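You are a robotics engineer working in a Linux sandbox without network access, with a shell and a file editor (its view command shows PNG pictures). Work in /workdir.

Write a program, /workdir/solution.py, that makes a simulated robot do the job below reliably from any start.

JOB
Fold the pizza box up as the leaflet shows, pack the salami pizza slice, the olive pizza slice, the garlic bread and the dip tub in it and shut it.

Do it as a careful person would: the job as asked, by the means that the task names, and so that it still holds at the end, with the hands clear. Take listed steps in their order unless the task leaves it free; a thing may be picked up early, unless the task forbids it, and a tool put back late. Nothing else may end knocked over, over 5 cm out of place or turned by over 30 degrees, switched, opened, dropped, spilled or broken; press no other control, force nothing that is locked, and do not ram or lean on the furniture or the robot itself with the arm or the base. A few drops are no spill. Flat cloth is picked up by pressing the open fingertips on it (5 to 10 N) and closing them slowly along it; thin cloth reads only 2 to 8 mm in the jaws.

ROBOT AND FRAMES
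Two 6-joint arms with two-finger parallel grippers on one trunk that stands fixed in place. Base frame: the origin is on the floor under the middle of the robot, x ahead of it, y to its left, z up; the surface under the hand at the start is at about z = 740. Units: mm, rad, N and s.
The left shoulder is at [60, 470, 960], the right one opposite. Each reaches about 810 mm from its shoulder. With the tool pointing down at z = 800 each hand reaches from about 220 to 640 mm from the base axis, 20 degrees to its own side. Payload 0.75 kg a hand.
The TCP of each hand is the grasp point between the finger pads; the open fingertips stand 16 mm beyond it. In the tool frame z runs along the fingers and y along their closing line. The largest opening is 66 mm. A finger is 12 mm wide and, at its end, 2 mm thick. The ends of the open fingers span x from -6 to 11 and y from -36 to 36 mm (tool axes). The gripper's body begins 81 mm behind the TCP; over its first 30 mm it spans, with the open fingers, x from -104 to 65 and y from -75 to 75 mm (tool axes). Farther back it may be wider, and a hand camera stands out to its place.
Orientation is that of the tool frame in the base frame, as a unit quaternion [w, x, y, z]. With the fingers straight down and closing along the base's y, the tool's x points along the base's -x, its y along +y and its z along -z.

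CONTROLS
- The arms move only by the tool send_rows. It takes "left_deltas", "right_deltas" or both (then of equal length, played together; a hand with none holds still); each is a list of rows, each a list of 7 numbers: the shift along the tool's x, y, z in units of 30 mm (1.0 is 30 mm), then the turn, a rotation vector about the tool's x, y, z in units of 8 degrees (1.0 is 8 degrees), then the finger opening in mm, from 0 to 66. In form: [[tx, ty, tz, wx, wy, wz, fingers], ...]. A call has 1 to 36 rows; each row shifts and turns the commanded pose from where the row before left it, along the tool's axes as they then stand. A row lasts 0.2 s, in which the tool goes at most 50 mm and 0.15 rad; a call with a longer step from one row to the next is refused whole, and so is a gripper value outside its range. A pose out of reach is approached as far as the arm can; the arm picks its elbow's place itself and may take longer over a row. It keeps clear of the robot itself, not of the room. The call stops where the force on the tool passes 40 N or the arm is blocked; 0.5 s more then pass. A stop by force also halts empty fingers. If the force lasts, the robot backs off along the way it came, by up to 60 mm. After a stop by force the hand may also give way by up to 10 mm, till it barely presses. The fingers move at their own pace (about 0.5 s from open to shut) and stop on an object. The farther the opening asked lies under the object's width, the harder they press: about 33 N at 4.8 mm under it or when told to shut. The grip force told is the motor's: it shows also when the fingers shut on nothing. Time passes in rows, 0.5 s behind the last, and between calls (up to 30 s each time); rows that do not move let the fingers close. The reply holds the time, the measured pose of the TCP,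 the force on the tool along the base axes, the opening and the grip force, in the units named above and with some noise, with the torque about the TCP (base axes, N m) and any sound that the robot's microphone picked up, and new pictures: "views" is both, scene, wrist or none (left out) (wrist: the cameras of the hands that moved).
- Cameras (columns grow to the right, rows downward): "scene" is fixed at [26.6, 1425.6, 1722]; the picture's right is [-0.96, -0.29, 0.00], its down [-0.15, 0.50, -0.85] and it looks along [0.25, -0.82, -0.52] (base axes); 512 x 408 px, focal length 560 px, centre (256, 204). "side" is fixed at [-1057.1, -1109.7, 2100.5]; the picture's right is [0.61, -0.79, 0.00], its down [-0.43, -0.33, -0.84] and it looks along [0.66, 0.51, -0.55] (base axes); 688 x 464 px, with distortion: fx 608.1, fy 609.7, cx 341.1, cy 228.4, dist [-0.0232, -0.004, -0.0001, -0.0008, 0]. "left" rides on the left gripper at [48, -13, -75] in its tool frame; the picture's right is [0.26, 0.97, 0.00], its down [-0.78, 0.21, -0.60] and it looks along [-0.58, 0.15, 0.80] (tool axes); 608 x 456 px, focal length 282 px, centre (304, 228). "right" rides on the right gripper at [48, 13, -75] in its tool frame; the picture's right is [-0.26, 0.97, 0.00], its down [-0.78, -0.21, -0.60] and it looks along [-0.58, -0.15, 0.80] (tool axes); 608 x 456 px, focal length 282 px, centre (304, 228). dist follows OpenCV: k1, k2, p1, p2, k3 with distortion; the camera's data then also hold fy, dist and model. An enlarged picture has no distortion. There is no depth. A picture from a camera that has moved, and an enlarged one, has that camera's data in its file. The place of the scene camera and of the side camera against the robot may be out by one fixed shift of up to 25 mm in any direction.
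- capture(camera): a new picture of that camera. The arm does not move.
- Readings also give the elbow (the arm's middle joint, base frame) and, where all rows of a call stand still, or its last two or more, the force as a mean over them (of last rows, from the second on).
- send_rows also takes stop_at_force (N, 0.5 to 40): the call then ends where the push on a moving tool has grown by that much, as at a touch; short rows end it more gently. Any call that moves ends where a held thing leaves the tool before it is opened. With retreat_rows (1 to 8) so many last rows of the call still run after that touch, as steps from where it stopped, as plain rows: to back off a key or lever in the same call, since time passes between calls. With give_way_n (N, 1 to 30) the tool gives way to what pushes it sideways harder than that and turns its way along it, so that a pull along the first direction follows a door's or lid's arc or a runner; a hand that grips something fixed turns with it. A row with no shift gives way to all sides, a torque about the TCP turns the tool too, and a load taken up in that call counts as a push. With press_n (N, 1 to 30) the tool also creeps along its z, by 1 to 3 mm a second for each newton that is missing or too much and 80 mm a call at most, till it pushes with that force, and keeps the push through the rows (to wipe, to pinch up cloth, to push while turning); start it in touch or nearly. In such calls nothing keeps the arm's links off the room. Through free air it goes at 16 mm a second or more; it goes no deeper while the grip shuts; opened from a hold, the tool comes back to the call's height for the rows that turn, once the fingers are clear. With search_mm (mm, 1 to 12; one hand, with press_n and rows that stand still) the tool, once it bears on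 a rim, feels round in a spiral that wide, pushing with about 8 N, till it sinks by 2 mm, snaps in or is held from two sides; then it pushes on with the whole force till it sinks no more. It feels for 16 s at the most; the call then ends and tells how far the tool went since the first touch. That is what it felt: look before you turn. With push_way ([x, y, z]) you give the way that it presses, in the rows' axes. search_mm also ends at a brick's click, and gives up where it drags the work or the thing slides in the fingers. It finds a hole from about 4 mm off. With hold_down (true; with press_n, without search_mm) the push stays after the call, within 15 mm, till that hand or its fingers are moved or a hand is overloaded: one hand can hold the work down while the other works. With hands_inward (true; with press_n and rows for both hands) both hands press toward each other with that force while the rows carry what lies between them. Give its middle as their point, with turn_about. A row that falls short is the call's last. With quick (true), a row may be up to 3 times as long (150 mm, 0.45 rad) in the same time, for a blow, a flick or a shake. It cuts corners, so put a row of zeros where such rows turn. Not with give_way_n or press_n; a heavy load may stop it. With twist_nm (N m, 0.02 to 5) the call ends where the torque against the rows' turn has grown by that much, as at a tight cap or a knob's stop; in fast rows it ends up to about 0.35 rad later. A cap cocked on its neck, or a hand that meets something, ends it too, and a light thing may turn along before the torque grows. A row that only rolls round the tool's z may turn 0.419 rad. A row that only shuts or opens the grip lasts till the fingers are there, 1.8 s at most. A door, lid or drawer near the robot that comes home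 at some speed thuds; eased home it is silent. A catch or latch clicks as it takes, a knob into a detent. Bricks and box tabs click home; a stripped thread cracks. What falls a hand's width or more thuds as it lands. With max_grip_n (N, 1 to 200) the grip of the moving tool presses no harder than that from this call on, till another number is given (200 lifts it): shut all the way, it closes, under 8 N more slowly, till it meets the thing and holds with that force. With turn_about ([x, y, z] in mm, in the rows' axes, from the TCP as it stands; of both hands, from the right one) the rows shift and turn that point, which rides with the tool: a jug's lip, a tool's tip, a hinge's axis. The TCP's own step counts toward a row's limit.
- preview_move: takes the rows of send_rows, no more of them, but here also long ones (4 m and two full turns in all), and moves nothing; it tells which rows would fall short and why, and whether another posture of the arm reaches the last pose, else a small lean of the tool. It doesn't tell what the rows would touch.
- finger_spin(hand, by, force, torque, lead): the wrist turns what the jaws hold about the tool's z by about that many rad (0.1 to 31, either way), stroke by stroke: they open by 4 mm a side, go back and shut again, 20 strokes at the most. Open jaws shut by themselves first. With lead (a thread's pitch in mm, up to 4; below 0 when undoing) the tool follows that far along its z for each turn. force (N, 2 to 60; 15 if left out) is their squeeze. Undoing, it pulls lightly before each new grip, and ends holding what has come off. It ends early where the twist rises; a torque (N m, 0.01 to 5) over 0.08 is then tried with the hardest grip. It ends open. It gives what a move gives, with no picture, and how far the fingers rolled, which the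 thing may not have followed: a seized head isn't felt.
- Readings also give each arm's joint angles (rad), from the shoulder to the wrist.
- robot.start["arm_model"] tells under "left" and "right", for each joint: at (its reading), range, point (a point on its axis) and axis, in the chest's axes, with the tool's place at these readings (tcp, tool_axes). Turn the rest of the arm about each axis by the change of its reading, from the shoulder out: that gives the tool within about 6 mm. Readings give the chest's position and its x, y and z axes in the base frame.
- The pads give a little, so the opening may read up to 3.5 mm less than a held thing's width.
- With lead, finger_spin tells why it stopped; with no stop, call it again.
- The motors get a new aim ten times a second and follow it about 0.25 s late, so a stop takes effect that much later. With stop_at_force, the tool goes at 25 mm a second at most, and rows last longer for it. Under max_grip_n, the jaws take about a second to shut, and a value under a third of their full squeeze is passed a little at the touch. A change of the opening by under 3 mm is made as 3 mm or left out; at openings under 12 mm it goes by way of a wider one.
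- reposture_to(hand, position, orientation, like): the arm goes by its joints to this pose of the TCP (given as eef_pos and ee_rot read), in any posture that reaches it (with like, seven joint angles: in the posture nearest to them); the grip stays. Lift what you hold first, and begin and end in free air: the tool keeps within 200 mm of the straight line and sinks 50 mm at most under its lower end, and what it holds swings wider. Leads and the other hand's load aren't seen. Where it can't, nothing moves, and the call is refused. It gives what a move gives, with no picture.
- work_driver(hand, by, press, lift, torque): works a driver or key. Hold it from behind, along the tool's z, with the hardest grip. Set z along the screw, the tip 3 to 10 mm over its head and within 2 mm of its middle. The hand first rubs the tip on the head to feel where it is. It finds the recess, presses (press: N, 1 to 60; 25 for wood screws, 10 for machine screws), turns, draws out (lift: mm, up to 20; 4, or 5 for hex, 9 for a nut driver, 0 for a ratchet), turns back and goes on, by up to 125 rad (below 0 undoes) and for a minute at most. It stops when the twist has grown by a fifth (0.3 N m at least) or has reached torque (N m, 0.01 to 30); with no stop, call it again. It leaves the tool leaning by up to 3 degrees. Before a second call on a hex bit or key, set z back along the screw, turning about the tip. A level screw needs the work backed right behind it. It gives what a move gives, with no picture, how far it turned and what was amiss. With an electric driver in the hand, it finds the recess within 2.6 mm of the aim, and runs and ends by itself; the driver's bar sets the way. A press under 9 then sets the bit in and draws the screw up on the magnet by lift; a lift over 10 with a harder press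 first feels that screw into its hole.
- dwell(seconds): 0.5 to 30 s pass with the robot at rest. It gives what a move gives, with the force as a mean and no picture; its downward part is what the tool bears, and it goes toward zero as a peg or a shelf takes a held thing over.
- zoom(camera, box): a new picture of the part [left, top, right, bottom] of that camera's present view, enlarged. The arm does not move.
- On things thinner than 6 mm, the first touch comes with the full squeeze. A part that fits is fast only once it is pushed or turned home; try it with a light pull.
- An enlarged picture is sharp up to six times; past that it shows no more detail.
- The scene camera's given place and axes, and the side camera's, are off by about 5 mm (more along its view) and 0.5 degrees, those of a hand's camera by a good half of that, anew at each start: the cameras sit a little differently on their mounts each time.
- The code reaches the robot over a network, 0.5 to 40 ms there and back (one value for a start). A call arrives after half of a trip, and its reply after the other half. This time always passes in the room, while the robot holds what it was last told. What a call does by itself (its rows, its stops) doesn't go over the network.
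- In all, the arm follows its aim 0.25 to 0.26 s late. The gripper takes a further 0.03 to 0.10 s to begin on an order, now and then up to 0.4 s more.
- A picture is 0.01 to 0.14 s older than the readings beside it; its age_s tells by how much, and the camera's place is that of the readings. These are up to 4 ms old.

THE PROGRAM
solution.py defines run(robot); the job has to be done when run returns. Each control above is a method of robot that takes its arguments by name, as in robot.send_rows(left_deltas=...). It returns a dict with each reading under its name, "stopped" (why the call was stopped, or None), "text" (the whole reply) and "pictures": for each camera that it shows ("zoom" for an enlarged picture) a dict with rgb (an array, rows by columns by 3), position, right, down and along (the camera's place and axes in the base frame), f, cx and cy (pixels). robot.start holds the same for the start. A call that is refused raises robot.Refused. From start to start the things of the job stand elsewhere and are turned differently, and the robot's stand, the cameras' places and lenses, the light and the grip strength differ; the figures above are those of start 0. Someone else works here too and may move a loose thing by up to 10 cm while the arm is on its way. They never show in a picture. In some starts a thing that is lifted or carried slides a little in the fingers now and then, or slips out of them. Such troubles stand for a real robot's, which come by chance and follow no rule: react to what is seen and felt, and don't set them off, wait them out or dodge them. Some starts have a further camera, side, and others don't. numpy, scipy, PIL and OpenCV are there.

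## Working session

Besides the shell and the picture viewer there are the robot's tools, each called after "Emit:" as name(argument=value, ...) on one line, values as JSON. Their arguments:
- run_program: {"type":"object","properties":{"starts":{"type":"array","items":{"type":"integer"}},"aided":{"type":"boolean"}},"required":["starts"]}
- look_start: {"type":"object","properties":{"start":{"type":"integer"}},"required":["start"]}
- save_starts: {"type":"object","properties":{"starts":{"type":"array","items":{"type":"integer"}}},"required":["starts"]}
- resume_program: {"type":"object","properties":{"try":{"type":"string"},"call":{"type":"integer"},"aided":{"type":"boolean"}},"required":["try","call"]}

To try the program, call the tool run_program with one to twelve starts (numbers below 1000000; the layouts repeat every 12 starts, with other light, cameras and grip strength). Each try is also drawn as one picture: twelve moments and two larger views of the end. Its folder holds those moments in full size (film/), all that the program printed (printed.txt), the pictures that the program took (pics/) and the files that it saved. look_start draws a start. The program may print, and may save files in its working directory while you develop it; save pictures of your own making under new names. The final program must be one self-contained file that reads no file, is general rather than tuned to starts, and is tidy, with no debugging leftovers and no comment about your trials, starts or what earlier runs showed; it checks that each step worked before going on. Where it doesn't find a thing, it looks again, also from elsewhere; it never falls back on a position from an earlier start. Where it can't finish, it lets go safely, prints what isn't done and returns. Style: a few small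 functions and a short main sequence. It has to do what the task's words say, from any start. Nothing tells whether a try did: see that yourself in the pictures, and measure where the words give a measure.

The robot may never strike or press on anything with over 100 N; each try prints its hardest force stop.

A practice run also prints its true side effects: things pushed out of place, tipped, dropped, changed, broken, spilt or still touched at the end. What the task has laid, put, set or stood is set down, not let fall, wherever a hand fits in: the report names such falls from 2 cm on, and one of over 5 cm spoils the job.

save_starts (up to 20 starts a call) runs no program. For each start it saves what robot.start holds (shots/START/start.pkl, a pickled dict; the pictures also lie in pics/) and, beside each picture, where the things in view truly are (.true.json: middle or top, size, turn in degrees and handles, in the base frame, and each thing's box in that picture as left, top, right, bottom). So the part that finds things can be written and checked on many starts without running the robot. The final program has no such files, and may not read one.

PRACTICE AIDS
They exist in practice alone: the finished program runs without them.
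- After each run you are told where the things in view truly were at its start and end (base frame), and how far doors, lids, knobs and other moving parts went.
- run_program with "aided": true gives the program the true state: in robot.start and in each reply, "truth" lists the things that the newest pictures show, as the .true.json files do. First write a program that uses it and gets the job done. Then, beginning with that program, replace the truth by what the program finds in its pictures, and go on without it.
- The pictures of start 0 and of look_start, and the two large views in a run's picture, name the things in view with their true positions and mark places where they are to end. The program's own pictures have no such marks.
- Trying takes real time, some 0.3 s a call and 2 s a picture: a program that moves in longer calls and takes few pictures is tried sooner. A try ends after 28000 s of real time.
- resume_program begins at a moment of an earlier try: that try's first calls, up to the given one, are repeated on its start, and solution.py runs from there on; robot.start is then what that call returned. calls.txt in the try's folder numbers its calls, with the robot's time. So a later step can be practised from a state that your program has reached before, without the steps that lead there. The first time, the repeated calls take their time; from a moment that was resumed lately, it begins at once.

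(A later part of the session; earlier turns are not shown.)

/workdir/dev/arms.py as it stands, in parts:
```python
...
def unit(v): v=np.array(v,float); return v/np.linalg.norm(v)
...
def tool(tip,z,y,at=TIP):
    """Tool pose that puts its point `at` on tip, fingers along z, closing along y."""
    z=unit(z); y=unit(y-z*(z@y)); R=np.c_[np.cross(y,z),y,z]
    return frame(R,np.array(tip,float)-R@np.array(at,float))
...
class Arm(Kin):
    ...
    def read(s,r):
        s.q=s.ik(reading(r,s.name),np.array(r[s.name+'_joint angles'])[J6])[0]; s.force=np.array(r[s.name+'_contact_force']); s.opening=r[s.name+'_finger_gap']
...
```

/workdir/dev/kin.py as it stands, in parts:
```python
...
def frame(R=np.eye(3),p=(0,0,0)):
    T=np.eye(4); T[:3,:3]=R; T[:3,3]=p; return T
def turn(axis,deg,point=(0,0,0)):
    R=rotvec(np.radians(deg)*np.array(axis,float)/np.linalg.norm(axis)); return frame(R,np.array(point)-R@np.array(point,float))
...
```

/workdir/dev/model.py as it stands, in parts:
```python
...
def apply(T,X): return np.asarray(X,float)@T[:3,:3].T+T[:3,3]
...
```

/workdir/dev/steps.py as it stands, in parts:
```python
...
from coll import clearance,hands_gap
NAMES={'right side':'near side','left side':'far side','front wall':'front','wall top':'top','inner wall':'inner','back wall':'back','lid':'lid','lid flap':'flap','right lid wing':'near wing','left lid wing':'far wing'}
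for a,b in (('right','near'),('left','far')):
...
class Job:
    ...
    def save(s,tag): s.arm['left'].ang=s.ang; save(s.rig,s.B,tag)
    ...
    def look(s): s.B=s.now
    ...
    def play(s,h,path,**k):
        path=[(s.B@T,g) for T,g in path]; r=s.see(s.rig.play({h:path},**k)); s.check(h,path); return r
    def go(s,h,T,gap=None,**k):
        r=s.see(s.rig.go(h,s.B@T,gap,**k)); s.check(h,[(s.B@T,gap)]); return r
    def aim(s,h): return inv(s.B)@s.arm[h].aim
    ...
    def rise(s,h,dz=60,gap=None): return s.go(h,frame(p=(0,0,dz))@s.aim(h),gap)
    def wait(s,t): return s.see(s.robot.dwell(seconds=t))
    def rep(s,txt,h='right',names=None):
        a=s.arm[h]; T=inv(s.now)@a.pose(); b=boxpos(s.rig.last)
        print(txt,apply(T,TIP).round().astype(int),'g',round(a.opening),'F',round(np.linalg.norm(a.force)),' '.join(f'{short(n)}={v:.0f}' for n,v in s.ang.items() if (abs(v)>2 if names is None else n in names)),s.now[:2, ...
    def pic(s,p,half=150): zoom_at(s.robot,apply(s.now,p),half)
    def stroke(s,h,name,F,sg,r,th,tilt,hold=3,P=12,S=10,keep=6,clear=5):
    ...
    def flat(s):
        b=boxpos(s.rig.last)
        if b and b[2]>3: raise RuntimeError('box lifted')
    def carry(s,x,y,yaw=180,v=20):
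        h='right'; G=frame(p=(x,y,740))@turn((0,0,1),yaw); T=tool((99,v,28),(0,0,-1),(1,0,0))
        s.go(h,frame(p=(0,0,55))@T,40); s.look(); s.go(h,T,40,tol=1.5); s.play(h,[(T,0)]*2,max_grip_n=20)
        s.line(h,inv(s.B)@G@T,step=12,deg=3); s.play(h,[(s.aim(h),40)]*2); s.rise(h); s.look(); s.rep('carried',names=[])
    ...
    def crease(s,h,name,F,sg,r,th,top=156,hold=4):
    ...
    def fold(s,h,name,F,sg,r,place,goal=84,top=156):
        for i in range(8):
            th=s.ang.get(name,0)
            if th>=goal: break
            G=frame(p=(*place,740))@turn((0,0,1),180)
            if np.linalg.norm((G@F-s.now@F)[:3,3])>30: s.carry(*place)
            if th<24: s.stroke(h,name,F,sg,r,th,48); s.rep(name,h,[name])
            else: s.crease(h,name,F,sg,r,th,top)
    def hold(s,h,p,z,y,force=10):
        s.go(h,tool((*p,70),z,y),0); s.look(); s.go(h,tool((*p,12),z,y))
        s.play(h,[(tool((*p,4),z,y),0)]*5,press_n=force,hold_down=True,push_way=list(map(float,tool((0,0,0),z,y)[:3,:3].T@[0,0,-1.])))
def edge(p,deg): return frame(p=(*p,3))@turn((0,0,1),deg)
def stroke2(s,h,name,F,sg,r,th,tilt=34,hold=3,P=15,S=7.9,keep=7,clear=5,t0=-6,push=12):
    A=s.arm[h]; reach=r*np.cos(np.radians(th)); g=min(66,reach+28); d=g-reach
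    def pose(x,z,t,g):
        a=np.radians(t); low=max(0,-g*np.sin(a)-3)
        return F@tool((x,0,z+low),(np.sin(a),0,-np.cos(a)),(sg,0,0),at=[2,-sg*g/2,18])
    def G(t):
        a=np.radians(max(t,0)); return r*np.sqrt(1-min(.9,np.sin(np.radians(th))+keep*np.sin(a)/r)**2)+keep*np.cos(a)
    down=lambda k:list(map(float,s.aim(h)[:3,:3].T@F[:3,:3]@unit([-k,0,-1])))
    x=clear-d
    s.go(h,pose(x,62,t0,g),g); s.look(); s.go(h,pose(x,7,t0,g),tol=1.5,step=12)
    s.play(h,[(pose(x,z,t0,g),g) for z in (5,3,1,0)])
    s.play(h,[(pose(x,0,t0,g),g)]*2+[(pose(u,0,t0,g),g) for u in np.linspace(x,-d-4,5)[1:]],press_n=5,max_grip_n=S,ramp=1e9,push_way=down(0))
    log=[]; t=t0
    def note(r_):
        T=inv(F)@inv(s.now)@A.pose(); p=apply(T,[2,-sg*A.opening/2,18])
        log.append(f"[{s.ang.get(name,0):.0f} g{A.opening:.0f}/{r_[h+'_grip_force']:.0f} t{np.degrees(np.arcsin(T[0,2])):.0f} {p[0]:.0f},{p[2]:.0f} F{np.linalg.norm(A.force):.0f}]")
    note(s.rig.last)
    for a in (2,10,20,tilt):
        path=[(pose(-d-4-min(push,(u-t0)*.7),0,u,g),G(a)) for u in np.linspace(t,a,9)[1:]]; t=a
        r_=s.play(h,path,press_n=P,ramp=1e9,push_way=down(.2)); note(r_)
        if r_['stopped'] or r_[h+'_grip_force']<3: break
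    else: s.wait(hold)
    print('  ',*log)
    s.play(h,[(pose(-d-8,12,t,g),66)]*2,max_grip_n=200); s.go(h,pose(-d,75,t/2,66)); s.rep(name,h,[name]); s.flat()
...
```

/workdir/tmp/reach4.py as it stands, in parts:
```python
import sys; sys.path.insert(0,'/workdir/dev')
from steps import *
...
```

```bash
cd /workdir; python3 - <<'EOF'
s=open('dev/steps.py').read()
i=s.index('def stroke2')
s=s[:i]+'''def stroke2(s,h,name,F,sg,r,th,tilt=34,hold=3,P=15,S=12,keep=6,clear=5,t0=-2.3,push=14,rate=2):
    A=s.arm[h]; reach=r*np.cos(np.radians(th)); g=min(66,reach+28); d=g-reach
    def pose(x,z,t,g=g):
        a=np.radians(t); low=max(0,-g*np.sin(a)-3)
        return F@tool((x,0,z+low),(np.sin(a),0,-np.cos(a)),(sg,0,0),at=[2,-sg*g/2,18])
    def G(t):
        a=np.radians(max(t,0)); return r*np.sqrt(1-min(.9,np.sin(np.radians(th))+keep*np.sin(a)/r)**2)+keep*np.cos(a)
    down=lambda k:list(map(float,s.aim(h)[:3,:3].T@F[:3,:3]@unit([-k,0,-1])))
    x=clear-d; ta=-6
    s.go(h,pose(x,62,ta),g); s.look(); s.go(h,pose(x,7,ta),tol=1.5,step=12)
    s.play(h,[(pose(x,z,ta),g) for z in (5,3,1,0)])
    s.play(h,[(pose(x,0,ta),g)]*2+[(pose(u,0,ta),g) for u in np.linspace(x,-d-4,5)[1:]],press_n=4,max_grip_n=S,ramp=1e9,push_way=down(0))
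    log=[]
    def note(r_):
        T=inv(F)@inv(s.now)@A.pose(); p=apply(T,[2,-sg*A.opening/2,18])
        log.append(f"[{s.ang.get(name,0):.0f} g{A.opening:.0f}/{r_[h+'_grip_force']:.0f} t{np.degrees(np.arcsin(T[0,2])):.1f} {p[0]:.0f},{p[2]:.0f} F{np.linalg.norm(A.force):.0f}]")
    note(s.play(h,[(pose(-d-4,0,u),g) for u in list(np.linspace(ta,t0,4)[1:])+[t0]*3],press_n=P,ramp=1e9,push_way=down(0)))
    path=[(pose(-d-6,0,t0),g-3),(pose(-d-8,0,t0),g-6)]; k=0; t=t0
    for a in (10,22,tilt):
        for u in np.arange(t+rate,a+.1,rate):
            k+=1; path.append((pose(-d-8-min(push,k),0,u),max(G(u),g-6-3*(k//3)))); t=u
        r_=s.play(h,path,press_n=P,ramp=1e9,push_way=down(.2)); note(r_); path=[]
        if r_['stopped'] or r_[h+'_grip_force']<3: break
    else: s.wait(hold)
    print('  ',*log)
    s.play(h,[(pose(-d-12,12,t),66)]*2,max_grip_n=200); s.go(h,pose(-d,75,t/2,66)); s.rep(name,h,[name]); s.flat()
Job.stroke2=stroke2
'''
open('dev/steps.py','w').write(s)
EOF
cat > solution.py <<'EOF'
import sys,time; sys.path.insert(0,'/workdir/dev')
from steps import *
def run(robot):
    s=J=Job(robot,'054_start11/a.pkl'); J.look()
    for name,F,sg in (('near wing',edge((91.7,260),0),1),('far wing',edge((-91.7,250),180),-1),('flap',edge((0,343),90),-1)):
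        for i in range(2):
            th=s.ang.get(name,0)
            if th<20: s.stroke2('right',name,F,sg,40.7,th)
    s.save('a')
EOF
```

```text
(no output)
```

Emit:
resume_program(try="054_start11", call=464, aided=true)

```text
start 11: the program ran to its end; ended at 1383 s after 63 calls; force stops 2, the hardest at 45 N; side effects: none; picture: runs/059_start11/film.png
truly, at the start (base frame, mm): pizza box middle [463.0, -104.0, 741.0], turned 176.0 degrees; salami pizza slice middle [687.0, 292.0, 762.0], turned -165.0 degrees; pizza box inside top [463.0, -106.0, 743.0], turned 176.0 degrees; olive pizza slice middle [599.0, 254.0, 762.0], turned 10.0 degrees; garlic bread middle [508.0, 243.0, 761.0], turned 108.0 degrees; dip tub middle [431.0, 227.0, 763.0], turned 102.0 degrees; pizza board middle [569.0, 257.0, 746.0], turned 102.0 degrees; pizza box right side middle [342.0, -97.0, 741.0], turned to 0.0 degrees (shut 90.0, open 0.0); pizza box right front ear middle [350.0, 30.0, 741.0], turned to -0.0 degrees (shut 90.0, open 0.0); pizza box right back ear middle [335.0, -222.0, 741.0], turned to 0.0 degrees (shut 90.0, open 0.0); pizza box front wall middle [470.0, 21.0, 741.0], turned to -0.0 degrees (shut 90.0, open 0.0); pizza box wall top middle [472.0, 49.0, 741.0], turned to 0.0 degrees (shut 90.0, open 0.0); pizza box inner wall middle [474.0, 75.0, 741.0], turned to 0.0 degrees (shut 90.0, open 0.0); pizza box back wall middle [455.0, -230.0, 741.0], turned to -0.0 degrees (shut 90.0, open 0.0); pizza box right lid wing middle [336.0, -346.0, 741.0], turned to 0.0 degrees (shut 90.0, open 0.0); pizza box left side middle [583.0, -112.0, 741.0], turned to 0.0 degrees (shut 90.0, open 0.0)
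truly, at the end (base frame, mm): pizza box middle [403.0, 61.0, 742.0], turned -180.0 degrees; salami pizza slice middle [688.0, 293.0, 762.0], turned -166.0 degrees; pizza box inside top [403.0, 59.0, 743.0], turned -180.0 degrees; olive pizza slice middle [599.0, 258.0, 762.0], turned 9.0 degrees; garlic bread middle [507.0, 249.0, 761.0], turned 107.0 degrees; dip tub middle [431.0, 234.0, 763.0], turned 101.0 degrees; pizza box lid flap middle [405.0, -297.0, 754.0], turned to 38.1 degrees (shut 90.0, open 0.0); pizza box lid middle [404.0, -185.0, 741.0], turned to 0.0 degrees (shut 90.0, open 0.0); pizza box right lid wing middle [294.0, -189.0, 746.0], turned to 13.0 degrees (shut 90.0, open 0.0); pizza box left lid wing middle [515.0, -188.0, 742.0], turned to 1.1 degrees (shut 90.0, open 0.0); pizza box wall top middle [403.0, 160.0, 790.0], turned to 79.7 degrees (shut 90.0, open 0.0); pizza box back wall middle [404.0, -65.0, 742.0], turned to -0.0 degrees (shut 90.0, open 0.0); pizza box front wall middle [403.0, 163.0, 766.0], turned to 89.5 degrees (shut 90.0, open 0.0); pizza box inner wall middle [403.0, 156.0, 767.0], turned to 99.3 degrees (shut 90.0, open 0.0); pizza box left back ear middle [474.0, -39.0, 766.0], turned to 85.0 degrees (shut 90.0, open 0.0); pizza box right back ear middle [334.0, -40.0, 766.0], turned to 85.4 degrees (shut 90.0, open 0.0)
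truly, parts that move: pizza box right side turns from 90 (shut) to 0 (open) degrees: 0 at the start, 0 to 88.8 on the way, 88.8 at the end; pizza box right front ear turns from 90 (shut) to 0 (open) degrees: -0 at the start, -0 to 89.6 on the way, 89.6 at the end; pizza box right back ear turns from 90 (shut) to 0 (open) degrees: 0 at the start, 0 to 85.6 on the way, 85.4 at the end; pizza box front wall turns from 90 (shut) to 0 (open) degrees: -0 at the start, -0 to 89.5 on the way, 89.5 at the end; pizza box wall top turns from 90 (shut) to 0 (open) degrees: 0 at the start, 0 to 79.7 on the way, 79.7 at the end; pizza box inner wall turns from 90 (shut) to 0 (open) degrees: 0 at the start, 0 to 99.3 on the way, 99.3 at the end; pizza box back wall turns from 90 (shut) to 0 (open) degrees: -0 at the start, -0.1 to -0 on the way, -0 at the end; pizza box right lid wing turns from 90 (shut) to 0 (open) degrees: 0 at the start, 0 to 37.7 on the way, 13 at the end
   >> ['stopped in row 3 (right hand): the force on the tool passed its limit at 40 N (the readings are from after the stop); the commanded pose is now the measured one']
   >> ['stopped in row 3 (right hand): the force on the tool passed its limit at 45 N (the readings are from after the stop); the commanded pose is now the measured one']
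   [0 g66/0 t-3.9 -20,-1 F10] [0 g66/0 t-2.5 -21,-1 F11]
near wing [115 263  80] g 66 F 14 nw=0 [390  21] 180 
   [0 g66/0 t-2.4 -23,-1 F26] [18 g61/11 t9.1 -21,-1 F29] [38 g56/10 t21.9 -18,0 F26] [13 g46/0 t34.3 -13,1 F26]
near wing [120 263  77] g 66 F 15 nw=13 [413  24] 180 
   [1 g66/1 t-1.1 -19,-1 F24] [1 g54/0 t11.9 -19,-0 F23]
far wing [-101  251   62] g 66 F 8 fw=1 [411  24] 180 
   [1 g66/0 t-1.0 -20,-1 F24] [1 g55/0 t11.5 -19,-0 F24]
far wing [-103  253   61] g 66 F 8 fw=1 [408  25] 179 
   [0 g66/0 t-2.4 -27,-1 F23] [20 g63/12 t9.7 -25,-1 F20] [15 g48/0 t22.0 -17,0 F18]
flap [ -1 370  73] g 66 F 15 flap=14 [406  44] 179 
   [14 g66/0 t-2.5 -29,-1 F23] [33 g60/10 t9.3 -25,-1 F28] [53 g53/8 t21.6 -21,0 F26] [71 g46/4 t33.9 -19,1 F29]
flap [  2 365  74] g 66 F 15 flap=38 [403  61] 180 
== saved a at call 527
```

```bash
cd /workdir; python3 - <<'EOF'
s=open('dev/steps.py').read()
i=s.index("    note(s.play(h,[(pose(-d-4,0,u),g) for u in list(np.linspace(ta,t0,4)")
j=s.index("    path=[(pose(-d-6,0,t0),g-3)")
s=s[:i]+'''    low=[]
    for k,t0 in enumerate(np.arange(ta,2,.8)):
        r_=s.play(h,[(pose(-d-4,0,t0),g)]*2,press_n=min(P,7+3*k),ramp=1e9,push_way=down(0))
        low.append(apply(inv(s.B)@A.pose(),[2,sg*g/2,18])[2])
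        if low[-1]>min(low)+.3 and k>1: break
    print('   ',np.round(low,2).tolist()); note(r_)
'''+s[j:]
s=s.replace("P=15,S=12,keep=6,clear=5,t0=-2.3,push=14,rate=2","P=15,S=14,keep=6,clear=5,push=14,rate=2.5")
open('dev/steps.py','w').write(s)
EOF
```

```text
(no output)
```

Emit:
resume_program(try="054_start11", call=464, aided=true)

```text
start 11: the program ran to its end; ended at 1401 s after 91 calls; force stops 1, the hardest at 40 N; side effects: none; picture: runs/060_start11/film.png
truly, at the start (base frame, mm): pizza box middle [463.0, -104.0, 741.0], turned 176.0 degrees; salami pizza slice middle [687.0, 292.0, 762.0], turned -165.0 degrees; pizza box inside top [463.0, -106.0, 743.0], turned 176.0 degrees; olive pizza slice middle [599.0, 254.0, 762.0], turned 10.0 degrees; garlic bread middle [508.0, 243.0, 761.0], turned 108.0 degrees; dip tub middle [431.0, 227.0, 763.0], turned 102.0 degrees; pizza board middle [569.0, 257.0, 746.0], turned 102.0 degrees; pizza box right side middle [342.0, -97.0, 741.0], turned to 0.0 degrees (shut 90.0, open 0.0); pizza box right front ear middle [350.0, 30.0, 741.0], turned to -0.0 degrees (shut 90.0, open 0.0); pizza box right back ear middle [335.0, -222.0, 741.0], turned to 0.0 degrees (shut 90.0, open 0.0); pizza box front wall middle [470.0, 21.0, 741.0], turned to -0.0 degrees (shut 90.0, open 0.0); pizza box wall top middle [472.0, 49.0, 741.0], turned to 0.0 degrees (shut 90.0, open 0.0); pizza box inner wall middle [474.0, 75.0, 741.0], turned to 0.0 degrees (shut 90.0, open 0.0); pizza box back wall middle [455.0, -230.0, 741.0], turned to -0.0 degrees (shut 90.0, open 0.0); pizza box right lid wing middle [336.0, -346.0, 741.0], turned to 0.0 degrees (shut 90.0, open 0.0); pizza box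 left side middle [583.0, -112.0, 741.0], turned to 0.0 degrees (shut 90.0, open 0.0)
truly, at the end (base frame, mm): pizza box middle [418.0, 52.0, 742.0], turned 178.0 degrees; salami pizza slice middle [687.0, 291.0, 762.0], turned -165.0 degrees; pizza box inside top [418.0, 50.0, 743.0], turned 178.0 degrees; olive pizza slice middle [599.0, 254.0, 762.0], turned 10.0 degrees; garlic bread middle [508.0, 243.0, 761.0], turned 108.0 degrees; dip tub middle [432.0, 226.0, 763.0], turned 102.0 degrees; pizza box lid flap middle [408.0, -310.0, 745.0], turned to 11.0 degrees (shut 90.0, open 0.0); pizza box lid middle [411.0, -194.0, 741.0], turned to 0.1 degrees (shut 90.0, open 0.0); pizza box right lid wing middle [303.0, -194.0, 751.0], turned to 31.9 degrees (shut 90.0, open 0.0); pizza box left lid wing middle [522.0, -200.0, 742.0], turned to 1.4 degrees (shut 90.0, open 0.0); pizza box wall top middle [421.0, 151.0, 790.0], turned to 79.7 degrees (shut 90.0, open 0.0); pizza box back wall middle [415.0, -74.0, 742.0], turned to -0.1 degrees (shut 90.0, open 0.0); pizza box front wall middle [421.0, 154.0, 766.0], turned to 89.5 degrees (shut 90.0, open 0.0); pizza box inner wall middle [421.0, 147.0, 767.0], turned to 99.3 degrees (shut 90.0, open 0.0); pizza box left back ear middle [486.0, -50.0, 766.0], turned to 85.0 degrees (shut 90.0, open 0.0); pizza box right back ear middle [345.0, -46.0, 766.0], turned to 85.4 degrees (shut 90.0, open 0.0)
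truly, parts that move: pizza box right side turns from 90 (shut) to 0 (open) degrees: 0 at the start, 0 to 88.8 on the way, 88.8 at the end; pizza box right front ear turns from 90 (shut) to 0 (open) degrees: -0 at the start, -0 to 89.6 on the way, 89.6 at the end; pizza box right back ear turns from 90 (shut) to 0 (open) degrees: 0 at the start, 0 to 85.6 on the way, 85.4 at the end; pizza box front wall turns from 90 (shut) to 0 (open) degrees: -0 at the start, -0 to 89.5 on the way, 89.5 at the end; pizza box wall top turns from 90 (shut) to 0 (open) degrees: 0 at the start, 0 to 79.7 on the way, 79.7 at the end; pizza box inner wall turns from 90 (shut) to 0 (open) degrees: 0 at the start, 0 to 99.3 on the way, 99.3 at the end; pizza box back wall turns from 90 (shut) to 0 (open) degrees: -0 at the start, -0.4 to -0 on the way, -0.1 at the end; pizza box right lid wing turns from 90 (shut) to 0 (open) degrees: 0 at the start, 0 to 55.3 on the way, 31.9 at the end
   >> ['stopped in row 2 (right hand): the force on the tool passed its limit at 40 N (the readings are from after the stop); the commanded pose is now the measured one']
    [-0.73, -0.34, -0.59, -0.67, -0.51, -0.51, -0.54, 0.69]
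   [2 g66/0 t-1.0 -25,-1 F28] [18 g64/13 t9.0 -24,-1 F26] [39 g58/11 t22.2 -21,0 F27] [15 g44/0 t32.1 -14,1 F26]
near wing [121 262  71] g 66 F 14 nw=15 [403  22] 181 
    [-0.72, -0.5, -0.74, -0.68, -0.56, -0.59, -0.49, 0.84]
   [17 g66/0 t-1.0 -27,-1 F25] [34 g59/9 t8.8 -23,-1 F26] [55 g54/7 t21.8 -23,-0 F27] [32 g46/0 t32.3 -19,1 F17]
near wing [115 263  78] g 66 F 14 nw=32 [423  24] 181 
    [-0.29, -0.22, -0.34, 0.34]
   [1 g66/1 t-2.0 -16,-0 F21] [1 g56/0 t11.3 -14,-0 F23]
far wing [-109  249   57] g 66 F 8 fw=1 [418  24] 179 
    [0.01, -0.26, -0.24, 0.23]
   [1 g66/0 t-2.1 -20,-0 F25] [2 g55/0 t10.8 -19,-0 F24]
far wing [-103  251   61] g 66 F 8 fw=1 [414  24] 179 
    [-0.89, -0.89, -0.73, -0.6, -0.88, -0.6, 0.36]
   [0 g64/0 t-1.2 -20,-1 F26] [2 g55/0 t8.8 -20,-1 F27]
flap [  4 359  72] g 66 F 15 flap=1 [416  31] 179 
    [-0.7, -0.66, -0.65, -0.58, -0.92, -0.79, 0.05]
   [1 g65/0 t-1.5 -23,-1 F28] [17 g60/7 t8.3 -22,-1 F27] [11 g48/0 t21.8 -11,0 F24]
flap [ -2 372  74] g 66 F 15 flap=11 [418  52] 178 
== saved a at call 555
```

```bash
cd /workdir; python3 - <<'EOF'
s=open('dev/steps.py').read()
i=s.index('def stroke2')
s=s[:i]+'''def stroke2(s,h,name,F,sg,r,th,tilt=25,hold=2,P=15,S=14,keep=6,clear=5,push=12,rate=2.5):
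    A=s.arm[h]; reach=r*np.cos(np.radians(th)); g=min(66,reach+28); d=g-reach
    def pose(x,z,t,g=g):
        a=np.radians(t); low=max(0,-g*np.sin(a)-3)
        return F@tool((x,0,z+low),(np.sin(a),0,-np.cos(a)),(sg,0,0),at=[2,-sg*g/2,18])
    def G(t):
        a=np.radians(max(t,0)); return r*np.sqrt(1-min(.9,np.sin(np.radians(th))+keep*np.sin(a)/r)**2)+keep*np.cos(a)
    down=lambda k:list(map(float,s.aim(h)[:3,:3].T@F[:3,:3]@unit([-k,0,-1])))
    x=clear-d; t=-6 if th<8 else 0
    s.go(h,pose(x,62,t),g); s.look(); s.go(h,pose(x,7,t),tol=1.5,step=12)
    s.play(h,[(pose(x,z,t),g) for z in (5,3,1.5)]+[(pose(u,1,t),g) for u in np.linspace(x,-d-3,4)[1:]])
    log=[]; low=[]
    def note(r_):
        T=inv(F)@inv(s.now)@A.pose(); p=apply(T,[2,-sg*A.opening/2,18])
        log.append(f"[{s.ang.get(name,0):.0f} g{A.opening:.0f}/{r_[h+'_grip_force']:.0f} t{np.degrees(np.arcsin(T[0,2])):.1f} {p[0]:.0f},{p[2]:.0f} F{np.linalg.norm(A.force):.0f}]")
    for k in range(14):
        r_=s.play(h,[(pose(-d-3,1,t),g)]*2,press_n=min(P,4+3*k),ramp=1e9,push_way=down(0))
        low.append(apply(inv(s.B)@A.pose(),[2,sg*g/2,18])[2])
        if k>3 and (th>=8 or low[-1]>min(low)+.4): break
        if th<8: t+=.6
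    note(r_); log.append(f'n{k}')
    r_=s.play(h,[(pose(-d-6,1,t),G(0))]*3,press_n=P,max_grip_n=9,ramp=1e9,push_way=down(.2)); note(r_); g1=A.opening; k=0
    for a in (10,tilt):
        path=[]
        for u in np.arange(t+rate,a+.1,rate):
            k+=1; path.append((pose(-d-6-min(push,k),1,u),max(G(u),g1-3-3*(k//3)))); t=u
        r_=s.play(h,path,press_n=P,max_grip_n=S,ramp=1e9,push_way=down(.2)); note(r_)
        if r_['stopped'] or r_[h+'_grip_force']<3: break
    else: s.wait(hold)
    print('  ',*log)
    s.play(h,[(pose(-d-12,12,t),66)]*2,max_grip_n=200); s.go(h,pose(-d,75,t/2,66)); s.rep(name,h,[name]); s.flat()
Job.stroke2=stroke2
'''
s=s.replace("if th<24: s.stroke(h,name,F,sg,r,th,48); s.rep(name,h,[name])","if th<24: s.stroke2(h,name,F,sg,r,th)")
open('dev/steps.py','w').write(s)
EOF
cat > solution.py <<'EOF'
import sys,time; sys.path.insert(0,'/workdir/dev')
from steps import *
def run(robot):
    s=J=Job(robot,'054_start11/a.pkl'); J.look()
    s.fold('right','near wing',edge((91.7,225),0),1,40.7,(390,10)); s.save('b')
    s.fold('right','far wing',edge((-91.7,250),180),-1,40.7,(395,10)); s.save('c')
    s.fold('right','flap',edge((0,343),90),-1,40.5,(395,0),top=162); s.save('d')
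EOF
```

```text
(no output)
```

Emit:
resume_program(try="054_start11", call=464, aided=true)

```text
start 11: the program ran to its end; ended at 1731 s after 330 calls; force stops 0; side effects: none; picture: runs/061_start11/film.png
truly, at the start (base frame, mm): pizza box middle [463.0, -104.0, 741.0], turned 176.0 degrees; salami pizza slice middle [687.0, 292.0, 762.0], turned -165.0 degrees; pizza box inside top [463.0, -106.0, 743.0], turned 176.0 degrees; olive pizza slice middle [599.0, 254.0, 762.0], turned 10.0 degrees; garlic bread middle [508.0, 243.0, 761.0], turned 108.0 degrees; dip tub middle [431.0, 227.0, 763.0], turned 102.0 degrees; pizza board middle [569.0, 257.0, 746.0], turned 102.0 degrees; pizza box right side middle [342.0, -97.0, 741.0], turned to 0.0 degrees (shut 90.0, open 0.0); pizza box right front ear middle [350.0, 30.0, 741.0], turned to -0.0 degrees (shut 90.0, open 0.0); pizza box right back ear middle [335.0, -222.0, 741.0], turned to 0.0 degrees (shut 90.0, open 0.0); pizza box front wall middle [470.0, 21.0, 741.0], turned to -0.0 degrees (shut 90.0, open 0.0); pizza box wall top middle [472.0, 49.0, 741.0], turned to 0.0 degrees (shut 90.0, open 0.0); pizza box inner wall middle [474.0, 75.0, 741.0], turned to 0.0 degrees (shut 90.0, open 0.0); pizza box back wall middle [455.0, -230.0, 741.0], turned to -0.0 degrees (shut 90.0, open 0.0); pizza box right lid wing middle [336.0, -346.0, 741.0], turned to 0.0 degrees (shut 90.0, open 0.0); pizza box left side middle [583.0, -112.0, 741.0], turned to 0.0 degrees (shut 90.0, open 0.0)
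truly, at the end (base frame, mm): pizza box middle [397.0, -13.0, 742.0], turned -180.0 degrees; salami pizza slice middle [687.0, 291.0, 762.0], turned -165.0 degrees; pizza box inside top [397.0, -14.0, 743.0], turned -180.0 degrees; olive pizza slice middle [599.0, 254.0, 762.0], turned 10.0 degrees; garlic bread middle [508.0, 243.0, 761.0], turned 108.0 degrees; dip tub middle [432.0, 226.0, 763.0], turned 102.0 degrees; pizza box lid flap middle [400.0, -356.0, 761.0], turned to 87.1 degrees (shut 90.0, open 0.0); pizza box lid middle [399.0, -259.0, 741.0], turned to 0.0 degrees (shut 90.0, open 0.0); pizza box right lid wing middle [291.0, -263.0, 751.0], turned to 29.1 degrees (shut 90.0, open 0.0); pizza box left lid wing middle [510.0, -261.0, 742.0], turned to 1.3 degrees (shut 90.0, open 0.0); pizza box back wall middle [398.0, -138.0, 742.0], turned to -0.0 degrees (shut 90.0, open 0.0); pizza box left back ear middle [468.0, -113.0, 766.0], turned to 84.7 degrees (shut 90.0, open 0.0); pizza box right back ear middle [328.0, -114.0, 766.0], turned to 85.1 degrees (shut 90.0, open 0.0); pizza box wall top middle [396.0, 86.0, 790.0], turned to 79.8 degrees (shut 90.0, open 0.0); pizza box front wall middle [396.0, 89.0, 766.0], turned to 89.5 degrees (shut 90.0, open 0.0); pizza board middle [570.0, 256.0, 746.0], turned 102.0 degrees
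truly, parts that move: pizza box right side turns from 90 (shut) to 0 (open) degrees: 0 at the start, 0 to 89.1 on the way, 89.1 at the end; pizza box right front ear turns from 90 (shut) to 0 (open) degrees: -0 at the start, -0 to 89.6 on the way, 89.6 at the end; pizza box right back ear turns from 90 (shut) to 0 (open) degrees: 0 at the start, 0 to 85.6 on the way, 85.1 at the end; pizza box front wall turns from 90 (shut) to 0 (open) degrees: -0 at the start, -0 to 89.5 on the way, 89.5 at the end; pizza box wall top turns from 90 (shut) to 0 (open) degrees: 0 at the start, 0 to 79.8 on the way, 79.8 at the end; pizza box inner wall turns from 90 (shut) to 0 (open) degrees: 0 at the start, 0 to 99.3 on the way, 99.2 at the end; pizza box back wall turns from 90 (shut) to 0 (open) degrees: -0 at the start, -0.7 to 0.2 on the way, -0 at the end; pizza box right lid wing turns from 90 (shut) to 0 (open) degrees: 0 at the start, 0 to 65.7 on the way, 29.1 at the end
30 [401  16] 184 
crease [124 223  90] g 36 F 9 nw=30 [400  14] 184 
  pinch [122 222  31] g 0 F 10 nw=29 [403  16] 185 
   !! close right 4 ('rail', 'lid')
  top [ 95 220  15] g 0 F 20 nw=29 [403  16] 185 
crease [121 221  91] g 36 F 9 nw=29 [402  15] 185 
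== saved b at call 586
carried [98 21 82] g 40 F 9  [393  11] 181 
   [1 g66/1 t-1.4 -22,-1 F19] n6 [1 g61/8 t-1.1 -23,-0 F18] [1 g58/0 t10.0 -21,-0 F17]
far wing [-108  247   52] g 66 F 8 fw=1 [389  13] 179 
   [1 g66/0 t-1.5 -22,-0 F20] n5 [2 g62/8 t-1.0 -22,-1 F19] [0 g56/0 t12.4 -22,-1 F20]
far wing [-105  252   53] g 66 F 9 fw=0 [385  15] 178 
   [0 g66/0 t-2.0 -23,-1 F19] n5 [1 g62/8 t-1.4 -23,-1 F19] [0 g55/0 t12.2 -21,-0 F17]
far wing [-106  251   54] g 66 F 8 fw=0 [382  17] 177 
   [0 g66/1 t-1.8 -22,-1 F19] n5 [1 g61/8 t-1.2 -22,-1 F19] [1 g55/0 t12.0 -21,-1 F19]
far wing [-106  251   54] g 66 F 9 fw=1 [377  18] 176 
carried [96 20 82] g 40 F 8  [393  11] 181 
   [1 g66/0 t-1.7 -21,-1 F18] n5 [1 g60/8 t-0.8 -21,-0 F18] [1 g54/0 t12.5 -20,-0 F15]
far wing [-106  244   51] g 66 F 8 fw=1 [389  11] 180 
   [1 g65/3 t-2.3 -22,-1 F19] n4 [2 g61/7 t-1.6 -22,-0 F19] [0 g55/0 t11.8 -21,-1 F20]
far wing [-106  250   53] g 66 F 8 fw=0 [385  12] 179 
   [0 g66/0 t-2.0 -21,-1 F19] n5 [1 g60/8 t-1.5 -21,-1 F19] [0 g54/0 t12.0 -20,-1 F20]
far wing [-106  249   52] g 66 F 9 fw=0 [380  12] 178 
   [0 g66/0 t-1.5 -21,-1 F22] n5 [1 g61/8 t-0.8 -22,-1 F18] [2 g58/0 t12.5 -21,-1 F19]
far wing [-106  252   54] g 66 F 9 fw=1 [377  14] 177 
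== saved c at call 708
carried [96 24 82] g 40 F 8  [394   1] 180 
   [1 g66/0 t-1.6 -27,-1 F24] n8 [2 g65/8 t-1.2 -27,-1 F23] [18 g64/11 t8.7 -27,-1 F27] [7 g50/0 t24.1 -18,0 F30]
flap [ -1 365  71] g 66 F 15 flap=7 [395  15] 180 
   [8 g66/0 t-1.6 -28,-1 F26] n8 [8 g66/7 t-1.8 -28,-1 F26] [24 g64/10 t8.3 -27,-1 F27] [42 g54/0 t24.0 -19,0 F28]
flap [  1 364  71] g 66 F 15 flap=16 [395  30] 180 
   [16 g66/0 t0.0 -29,-1 F25] n4 [16 g65/8 t0.1 -28,-1 F23] [33 g63/7 t10.2 -28,-1 F29] [54 g52/0 t26.0 -19,0 F26]
flap [  1 364  72] g 66 F 15 flap=22 [397  44] 180 
carried [98 22 82] g 40 F 8  [395   1] 180 
   [22 g64/0 t0.1 -29,-1 F27] n4 [22 g64/8 t0.3 -29,-1 F23] [40 g60/4 t10.3 -27,-1 F29] [67 g52/1 t25.8 -27,0 F26]
flap [ -1 355  73] g 66 F 15 flap=30 [395  10] 180 
  pinch [  2 355  31] g 6 F 7 flap=66 [395   1] 181 
   !! close right 2 ('rail', 'lid')
  top [  1 318  17] g 2 F 23 flap=150 [400 -11] 180 
crease [  1 343  89] g 36 F 9 flap=87 [397 -13] 180 
== saved d at call 794
```

```bash
cd /workdir; python3 - <<'EOF'
s=open('dev/steps.py').read()
i=s.index('def stroke2')
s=s[:i]+'''def stroke2(s,h,name,F,sg,r,th,hold=3,P=15,keep=6,clear=5,push=10):
    A=s.arm[h]; flat=th<8; g=66; d=g-r*np.cos(np.radians(th)); tilt=22 if flat else 30
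    def pose(x,z,t,g=g):
        a=np.radians(t); low=max(0,-g*np.sin(a)-3)
        return F@tool((x,0,z+low),(np.sin(a),0,-np.cos(a)),(sg,0,0),at=[2,-sg*g/2,18])
    def G(t):
        a=np.radians(max(t,0)); return np.sqrt(r*r-(max(0,r*np.sin(np.radians(th))-6)+keep*np.sin(a))**2)+keep*np.cos(a)
    down=lambda k:list(map(float,s.aim(h)[:3,:3].T@F[:3,:3]@unit([-k,0,-1])))
    x=clear-d; t=-6 if flat else 0; x1=-d-2 if flat else -d+2
    s.go(h,pose(x,62,t),g); s.look(); s.go(h,pose(x,7,t),tol=1.5,step=12)
    s.play(h,[(pose(x,z,t),g) for z in (5,3,1.5)]+[(pose(u,1,t),g) for u in np.linspace(x,x1,4)[1:]])
    log=[]; low=[]
    def note(r_):
        T=inv(F)@inv(s.now)@A.pose(); p=apply(T,[2,-sg*A.opening/2,18])
        log.append(f"[{s.ang.get(name,0):.0f} g{A.opening:.0f}/{r_[h+'_grip_force']:.0f} t{np.degrees(np.arcsin(T[0,2])):.1f} {p[0]:.0f} F{np.linalg.norm(A.force):.0f}]")
    def press(t,P):
        s.play(h,[(pose(x1,1,t),g)]*2,press_n=P,ramp=1e9,push_way=down(0)); return apply(inv(s.B)@A.pose(),[2,sg*g/2,18])[2]
    for p in (4,8,12,P): low.append(press(t,p))
    if flat:
        while t<3 and low[-1]<min(low)+.4: t+=.7; low.append(press(t,P))
        log.append(f'up{t:.1f}')
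        while t>-8 and low[-1]>min(low)+.25: t-=.6; low.append(press(t,P))
        log.append(f'dn{t:.1f}')
    r_=s.play(h,[(pose(x1,1,t),G(0))]*3,press_n=P,max_grip_n=9,ramp=1e9,push_way=down(0)); note(r_); g1=A.opening; k=0
    for a in (10,tilt):
        path=[]
        for u in np.linspace(t,a,9)[1:]:
            k+=1; path.append((pose(x1-min(push,2*k),1,u),max(G(u),g1-3-3*(k//3)) if flat else G(u))); t=u
        r_=s.play(h,path,press_n=P,max_grip_n=14 if flat else 9,ramp=1e9,push_way=down(.2)); note(r_)
        if r_['stopped']: break
    else: s.wait(hold)
    print('  ',*log)
    s.play(h,[(pose(-d-12,12,t),66)]*2,max_grip_n=200); s.go(h,pose(-d,75,t/2,66)); s.rep(name,h,[name]); s.flat()
Job.stroke2=stroke2
'''
s=s.replace("if th<24: s.stroke2(h,name,F,sg,r,th)\n            else: s.crease(h,name,F,sg,r,th,top)","if th<50: s.stroke2(h,name,F,sg,r,th)\n            else: s.crease(h,name,F,sg,r,th,top); break\n            if i==2 and s.ang[name]<8: break")
open('dev/steps.py','w').write(s)
EOF
```

```text
(no output)
```

Emit:
resume_program(try="054_start11", call=464, aided=true)

```text
start 11: the program ran to its end; ended at 1820 s after 321 calls; force stops 2, the hardest at 40 N; side effects: none; picture: runs/062_start11/film.png
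truly, at the start (base frame, mm): pizza box middle [463.0, -104.0, 741.0], turned 176.0 degrees; salami pizza slice middle [687.0, 292.0, 762.0], turned -165.0 degrees; pizza box inside top [463.0, -106.0, 743.0], turned 176.0 degrees; olive pizza slice middle [599.0, 254.0, 762.0], turned 10.0 degrees; garlic bread middle [508.0, 243.0, 761.0], turned 108.0 degrees; dip tub middle [431.0, 227.0, 763.0], turned 102.0 degrees; pizza board middle [569.0, 257.0, 746.0], turned 102.0 degrees; pizza box right side middle [342.0, -97.0, 741.0], turned to 0.0 degrees (shut 90.0, open 0.0); pizza box right front ear middle [350.0, 30.0, 741.0], turned to -0.0 degrees (shut 90.0, open 0.0); pizza box right back ear middle [335.0, -222.0, 741.0], turned to 0.0 degrees (shut 90.0, open 0.0); pizza box front wall middle [470.0, 21.0, 741.0], turned to -0.0 degrees (shut 90.0, open 0.0); pizza box wall top middle [472.0, 49.0, 741.0], turned to 0.0 degrees (shut 90.0, open 0.0); pizza box inner wall middle [474.0, 75.0, 741.0], turned to 0.0 degrees (shut 90.0, open 0.0); pizza box back wall middle [455.0, -230.0, 741.0], turned to -0.0 degrees (shut 90.0, open 0.0); pizza box right lid wing middle [336.0, -346.0, 741.0], turned to 0.0 degrees (shut 90.0, open 0.0); pizza box left side middle [583.0, -112.0, 741.0], turned to 0.0 degrees (shut 90.0, open 0.0)
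truly, at the end (base frame, mm): pizza box middle [394.0, -15.0, 741.0], turned -178.0 degrees; salami pizza slice middle [687.0, 291.0, 762.0], turned -165.0 degrees; pizza box inside top [394.0, -17.0, 743.0], turned -178.0 degrees; olive pizza slice middle [599.0, 254.0, 762.0], turned 10.0 degrees; garlic bread middle [508.0, 243.0, 761.0], turned 108.0 degrees; dip tub middle [432.0, 226.0, 763.0], turned 102.0 degrees; pizza box lid flap middle [407.0, -358.0, 761.0], turned to 87.7 degrees (shut 90.0, open 0.0); pizza box lid middle [403.0, -261.0, 741.0], turned to 0.0 degrees (shut 90.0, open 0.0); pizza box left lid wing middle [497.0, -261.0, 760.0], turned to 84.4 degrees (shut 90.0, open 0.0); pizza box right lid wing middle [310.0, -268.0, 760.0], turned to 85.4 degrees (shut 90.0, open 0.0); pizza box back wall middle [399.0, -141.0, 741.0], turned to -0.0 degrees (shut 90.0, open 0.0); pizza box left back ear middle [468.0, -113.0, 766.0], turned to 84.6 degrees (shut 90.0, open 0.0); pizza box right back ear middle [328.0, -118.0, 766.0], turned to 85.0 degrees (shut 90.0, open 0.0); pizza box wall top middle [391.0, 83.0, 790.0], turned to 79.9 degrees (shut 90.0, open 0.0); pizza board middle [570.0, 256.0, 746.0], turned 102.0 degrees; pizza box front wall middle [391.0, 86.0, 766.0], turned to 89.5 degrees (shut 90.0, open 0.0)
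truly, parts that move: pizza box right side turns from 90 (shut) to 0 (open) degrees: 0 at the start, 0 to 89.1 on the way, 89 at the end; pizza box right front ear turns from 90 (shut) to 0 (open) degrees: -0 at the start, -0 to 89.6 on the way, 89.6 at the end; pizza box right back ear turns from 90 (shut) to 0 (open) degrees: 0 at the start, 0 to 85.6 on the way, 85 at the end; pizza box front wall turns from 90 (shut) to 0 (open) degrees: -0 at the start, -0 to 89.5 on the way, 89.5 at the end; pizza box wall top turns from 90 (shut) to 0 (open) degrees: 0 at the start, 0 to 79.9 on the way, 79.9 at the end; pizza box inner wall turns from 90 (shut) to 0 (open) degrees: 0 at the start, 0 to 99.3 on the way, 99.1 at the end; pizza box back wall turns from 90 (shut) to 0 (open) degrees: -0 at the start, -0.2 to 0.2 on the way, -0 at the end; pizza box right lid wing turns from 90 (shut) to 0 (open) degrees: 0 at the start, 0 to 147.7 on the way, 85.4 at the end
lose right 4 ('rail', 'lid')
  top [ 71 227  18] g 2 F 22 nw=148 [378  15] 180 
crease [ 95 228  87] g 36 F 9 nw=86 [378  15] 180 
== saved b at call 554
   up-3.2 dn-8.6 [1 g47/1 t-4.9 -3 F20] [1 g44/0 t14.1 -1 F26] [1 g43/0 t25.9 1 F25]
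far wing [-120  251   44] g 66 F 9 fw=1 [364  17] 178 
carried [98 21 82] g 40 F 8  [394  10] 180 
   up-3.2 dn-6.2 [1 g49/4 t-3.2 -7 F24] [1 g45/0 t13.6 -6 F24] [1 g44/0 t25.8 -5 F23]
far wing [-118  245   47] g 66 F 8 fw=1 [383  12] 178 
   up-3.2 dn-5.0 [1 g58/8 t-2.7 -20 F20] [25 g56/12 t13.6 -19 F19] [11 g44/0 t25.5 -4 F19]
far wing [-120  249   52] g 66 F 10 fw=11 [372  16] 176 
carried [98 22 82] g 40 F 8  [394  11] 180 
   [12 g61/7 t1.6 -22 F19] [29 g59/7 t12.9 -22 F22] [48 g47/2 t33.0 -9 F12]
far wing [-114  252   51] g 66 F 8 fw=25 [384  14] 178 
   [25 g60/8 t1.5 -25 F19] [45 g57/8 t12.9 -24 F19] [76 g46/4 t32.7 -19 F13]
far wing [-107  251   59] g 66 F 9 fw=41 [377  16] 176 
carried [96 23 83] g 40 F 8  [392  11] 180 
   [56 g44/5 t2.4 -22 F24] [69 g43/6 t13.8 -21 F21] [90 g39/0 t34.0 -19 F18]
far wing [-99 252  43] g 66 F 6 fw=50 [386  14] 179 
  pinch [-98 252  23] g 6 F 6 fw=75 [394  13] 179 
   !! close right 4 ('rail', 'lid')
  top [-77 249  17] g 2 F 9 fw=145 [403  13] 178 
crease [-91 251  80] g 36 F 8 fw=85 [402  12] 179 
== saved c at call 695
   up-1.1 dn-2.3 [0 g60/8 t-2.5 -22 F20] [19 g59/11 t9.7 -21 F25] [10 g44/0 t22.1 -4 F18]
   >> ['stopped in row 2 (right hand): the force on the tool passed its limit at 40 N (the readings are from after the stop); the commanded pose is now the measured one']
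flap [  8 375  81] g 66 F 15 flap=11 [403  39] 180 
carried [97 20 83] g 40 F 8  [395  -1] 181 
   [11 g62/7 t-0.3 -24 F23] [28 g60/8 t10.1 -23 F29] [56 g50/5 t30.1 -18 F20]
flap [ -1 370  76] g 66 F 15 flap=24 [399  20] 180 
   [24 g60/8 t-0.1 -26 F19] [42 g57/8 t9.9 -26 F25] [75 g45/2 t30.2 -22 F20]
flap [  2 361  73] g 66 F 15 flap=41 [403  35] 180 
carried [97 23 82] g 40 F 8  [393   2] 181 
   [67 g44/5 t-0.3 -31 F23] [81 g40/0 t9.7 -31 F25] [99 g40/0 t30.5 -31 F25]
   >> ['stopped in row 2 (right hand): the force on the tool passed its limit at 40 N (the readings are from after the stop); the commanded pose is now the measured one']
flap [  7 341  82] g 66 F 16 flap=55 [394   5] 182 
  pinch [  1 351  30] g 5 F 6 flap=74 [395  -4] 182 
   !! close right 2 ('rail', 'lid')
  top [  1 317  17] g 2 F 25 flap=151 [397 -14] 182 
crease [  2 342  86] g 36 F 10 flap=88 [394 -15] 182 
== saved d at call 785
```

```bash
cd /workdir
cat > solution.py <<'EOF'
import sys,time; sys.path.insert(0,'/workdir/dev')
from steps import *
def about(deg,v=101.7,z=1.5): return turn((1,0,0),deg,(0,v,z))
def run(robot):
    s=J=Job(robot,'062_start11/d.pkl'); J.look(); h='right'
    s.carry(385,25); s.rise(h,60); s.go(h,tool((0,300,150),(0,0,-1),(0,-1,0)),0)
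    s.hold('left',(-20,10),(0,.8,-1),(1,0,0),14); s.look(); s.rep('held','left',[])
    F=edge((0,343),90)@frame(p=(0,0,-1.5))
    def P(a,R=30,n=3.5):
        a=np.radians(a); return F@tool((R*np.cos(a)+n*np.sin(a),0,R*np.sin(a)-n*np.cos(a)),(0,0,-1),(-1,0,0),at=[2,0,18])
    s.go(h,frame(p=(0,0,40))@P(70),0); s.go(h,P(70),tol=2)
    for a,b in ((70,120),(120,150),(150,176)):
        s.play(h,[(P(t),0) for t in np.linspace(a,b,7)[1:]]); s.rep('sweep',h,['flap'])
    s.wait(4); s.play(h,[(P(t),0) for t in np.linspace(176,80,9)[1:]]); s.rise(h); s.rep('swept',h,['flap']); s.look(); s.save('a')
    def W(phi,up=0): 
        t=np.radians(phi*.55); return tool(apply(about(phi),(93.5,250,20+up)),(0,np.sin(t),-np.cos(t)),(1,0,0))
    s.go(h,W(0,60),30); s.go(h,W(0),tol=2); s.play(h,[(W(0),0)]*2,max_grip_n=15)
    N=['back','lid','near wing','flap']
    for a,b in ((0,30),(30,60),(60,92)):
        s.play(h,[(W(t),0) for t in np.linspace(a,b,9)[1:]]); s.rep('lift',h,N)
    s.wait(4); s.pic((0,100,100),220)
    s.play(h,[(W(t),0) for t in np.linspace(92,55,9)[1:]]+[(W(55),30)]*2); s.go(h,W(55,50)); s.rep('free',h,N)
    s.rise('left',80); s.rise(h,80); s.look(); s.rep('done',h); s.save('b')
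EOF
```

```text
(no output)
```

Emit:
resume_program(try="062_start11", call=785, aided=true)

```text
start 11: the program ran to its end; ended at 1884 s after 35 calls; force stops 2, the hardest at 40 N; side effects: none; picture: runs/063_start11/film.png
truly, at the start (base frame, mm): pizza box middle [463.0, -104.0, 741.0], turned 176.0 degrees; salami pizza slice middle [687.0, 292.0, 762.0], turned -165.0 degrees; pizza box inside top [463.0, -106.0, 743.0], turned 176.0 degrees; olive pizza slice middle [599.0, 254.0, 762.0], turned 10.0 degrees; garlic bread middle [508.0, 243.0, 761.0], turned 108.0 degrees; dip tub middle [431.0, 227.0, 763.0], turned 102.0 degrees; pizza board middle [569.0, 257.0, 746.0], turned 102.0 degrees; pizza box right side middle [342.0, -97.0, 741.0], turned to 0.0 degrees (shut 90.0, open 0.0); pizza box right front ear middle [350.0, 30.0, 741.0], turned to -0.0 degrees (shut 90.0, open 0.0); pizza box right back ear middle [335.0, -222.0, 741.0], turned to 0.0 degrees (shut 90.0, open 0.0); pizza box front wall middle [470.0, 21.0, 741.0], turned to -0.0 degrees (shut 90.0, open 0.0); pizza box wall top middle [472.0, 49.0, 741.0], turned to 0.0 degrees (shut 90.0, open 0.0); pizza box inner wall middle [474.0, 75.0, 741.0], turned to 0.0 degrees (shut 90.0, open 0.0); pizza box back wall middle [455.0, -230.0, 741.0], turned to -0.0 degrees (shut 90.0, open 0.0); pizza box right lid wing middle [336.0, -346.0, 741.0], turned to 0.0 degrees (shut 90.0, open 0.0); pizza box left side middle [583.0, -112.0, 741.0], turned to 0.0 degrees (shut 90.0, open 0.0)
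truly, at the end (base frame, mm): pizza box middle [393.0, 24.0, 741.0], turned 178.0 degrees; salami pizza slice middle [687.0, 291.0, 762.0], turned -165.0 degrees; pizza box inside top [393.0, 23.0, 743.0], turned 178.0 degrees; olive pizza slice middle [599.0, 254.0, 762.0], turned 10.0 degrees; garlic bread middle [508.0, 243.0, 761.0], turned 108.0 degrees; dip tub middle [432.0, 226.0, 763.0], turned 102.0 degrees; pizza box left side middle [490.0, 22.0, 766.0], turned to 88.7 degrees (shut 90.0, open 0.0); pizza box wall top middle [396.0, 123.0, 790.0], turned to 80.0 degrees (shut 90.0, open 0.0); pizza box inner wall middle [396.0, 119.0, 767.0], turned to 99.1 degrees (shut 90.0, open 0.0); pizza box front wall middle [396.0, 126.0, 766.0], turned to 89.5 degrees (shut 90.0, open 0.0); pizza box right side middle [296.0, 27.0, 766.0], turned to 88.9 degrees (shut 90.0, open 0.0); pizza box left back ear middle [461.0, -78.0, 766.0], turned to 85.8 degrees (shut 90.0, open 0.0); pizza box back wall middle [390.0, -97.0, 755.0], turned to 34.7 degrees (shut 90.0, open 0.0); pizza box right front ear middle [328.0, 125.0, 766.0], turned to 89.6 degrees (shut 90.0, open 0.0); pizza box right back ear middle [320.0, -73.0, 766.0], turned to 86.3 degrees (shut 90.0, open 0.0); pizza box right lid wing middle [294.0, -179.0, 847.0], turned to 85.7 degrees (shut 90.0, open 0.0)
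truly, parts that move: pizza box right side turns from 90 (shut) to 0 (open) degrees: 0 at the start, 0 to 89.1 on the way, 88.9 at the end; pizza box right front ear turns from 90 (shut) to 0 (open) degrees: -0 at the start, -0 to 89.6 on the way, 89.6 at the end; pizza box right back ear turns from 90 (shut) to 0 (open) degrees: 0 at the start, 0 to 86.3 on the way, 86.3 at the end; pizza box front wall turns from 90 (shut) to 0 (open) degrees: -0 at the start, -0 to 89.5 on the way, 89.5 at the end; pizza box wall top turns from 90 (shut) to 0 (open) degrees: 0 at the start, 0 to 80 on the way, 80 at the end; pizza box inner wall turns from 90 (shut) to 0 (open) degrees: 0 at the start, 0 to 99.3 on the way, 99.1 at the end; pizza box back wall turns from 90 (shut) to 0 (open) degrees: -0 at the start, -0.3 to 90.6 on the way, 34.7 at the end; pizza box right lid wing turns from 90 (shut) to 0 (open) degrees: 0 at the start, 0 to 147.7 on the way, 85.7 at the end
carried [99 20 79] g 40 F 8  [383  24] 180 
   !! close left 5 ('d405', 'front')
held [-19  12   2] g 0 F 24  [387  18] 180 
sweep [  0 326  32] g 0 F 14 flap=122 [388  18] 180 
sweep [  0 314  22] g 0 F 15 flap=148 [388  18] 180 
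sweep [ -1 308  11] g 0 F 14 flap=169 [388  18] 180 
swept [  2 347  91] g 0 F 9 flap=100 [389  17] 180 
== saved a at call 806
lift [ 93 222  90] g 2 F 14 back=24 nw=90 lid=7 flap=100 [389  16] 180 
lift [ 93 161 139] g 2 F 21 back=54 nw=90 lid=8 flap=100 [390  16] 180 
   !! out of reach right 22.9 [294.6 -81.3 890.9]
lift [ 90  69 161] g 6 F 33 back=91 nw=83 lid=2 flap=100 [402  22] 178 TILT2
free [100 139 161] g 30 F 19 back=36 nw=86 lid=6 flap=100 [401  21] 178 
done [ 96 139 238] g 30 F 8 ns=89 nbe=86 back=35 nfe=90 nw=86 front=90 lid=6 fs=89 fbe=86 top=80 inner=99 fw=84 ffe=90 flap=100 [393  24] 178 
== saved b at call 820
```

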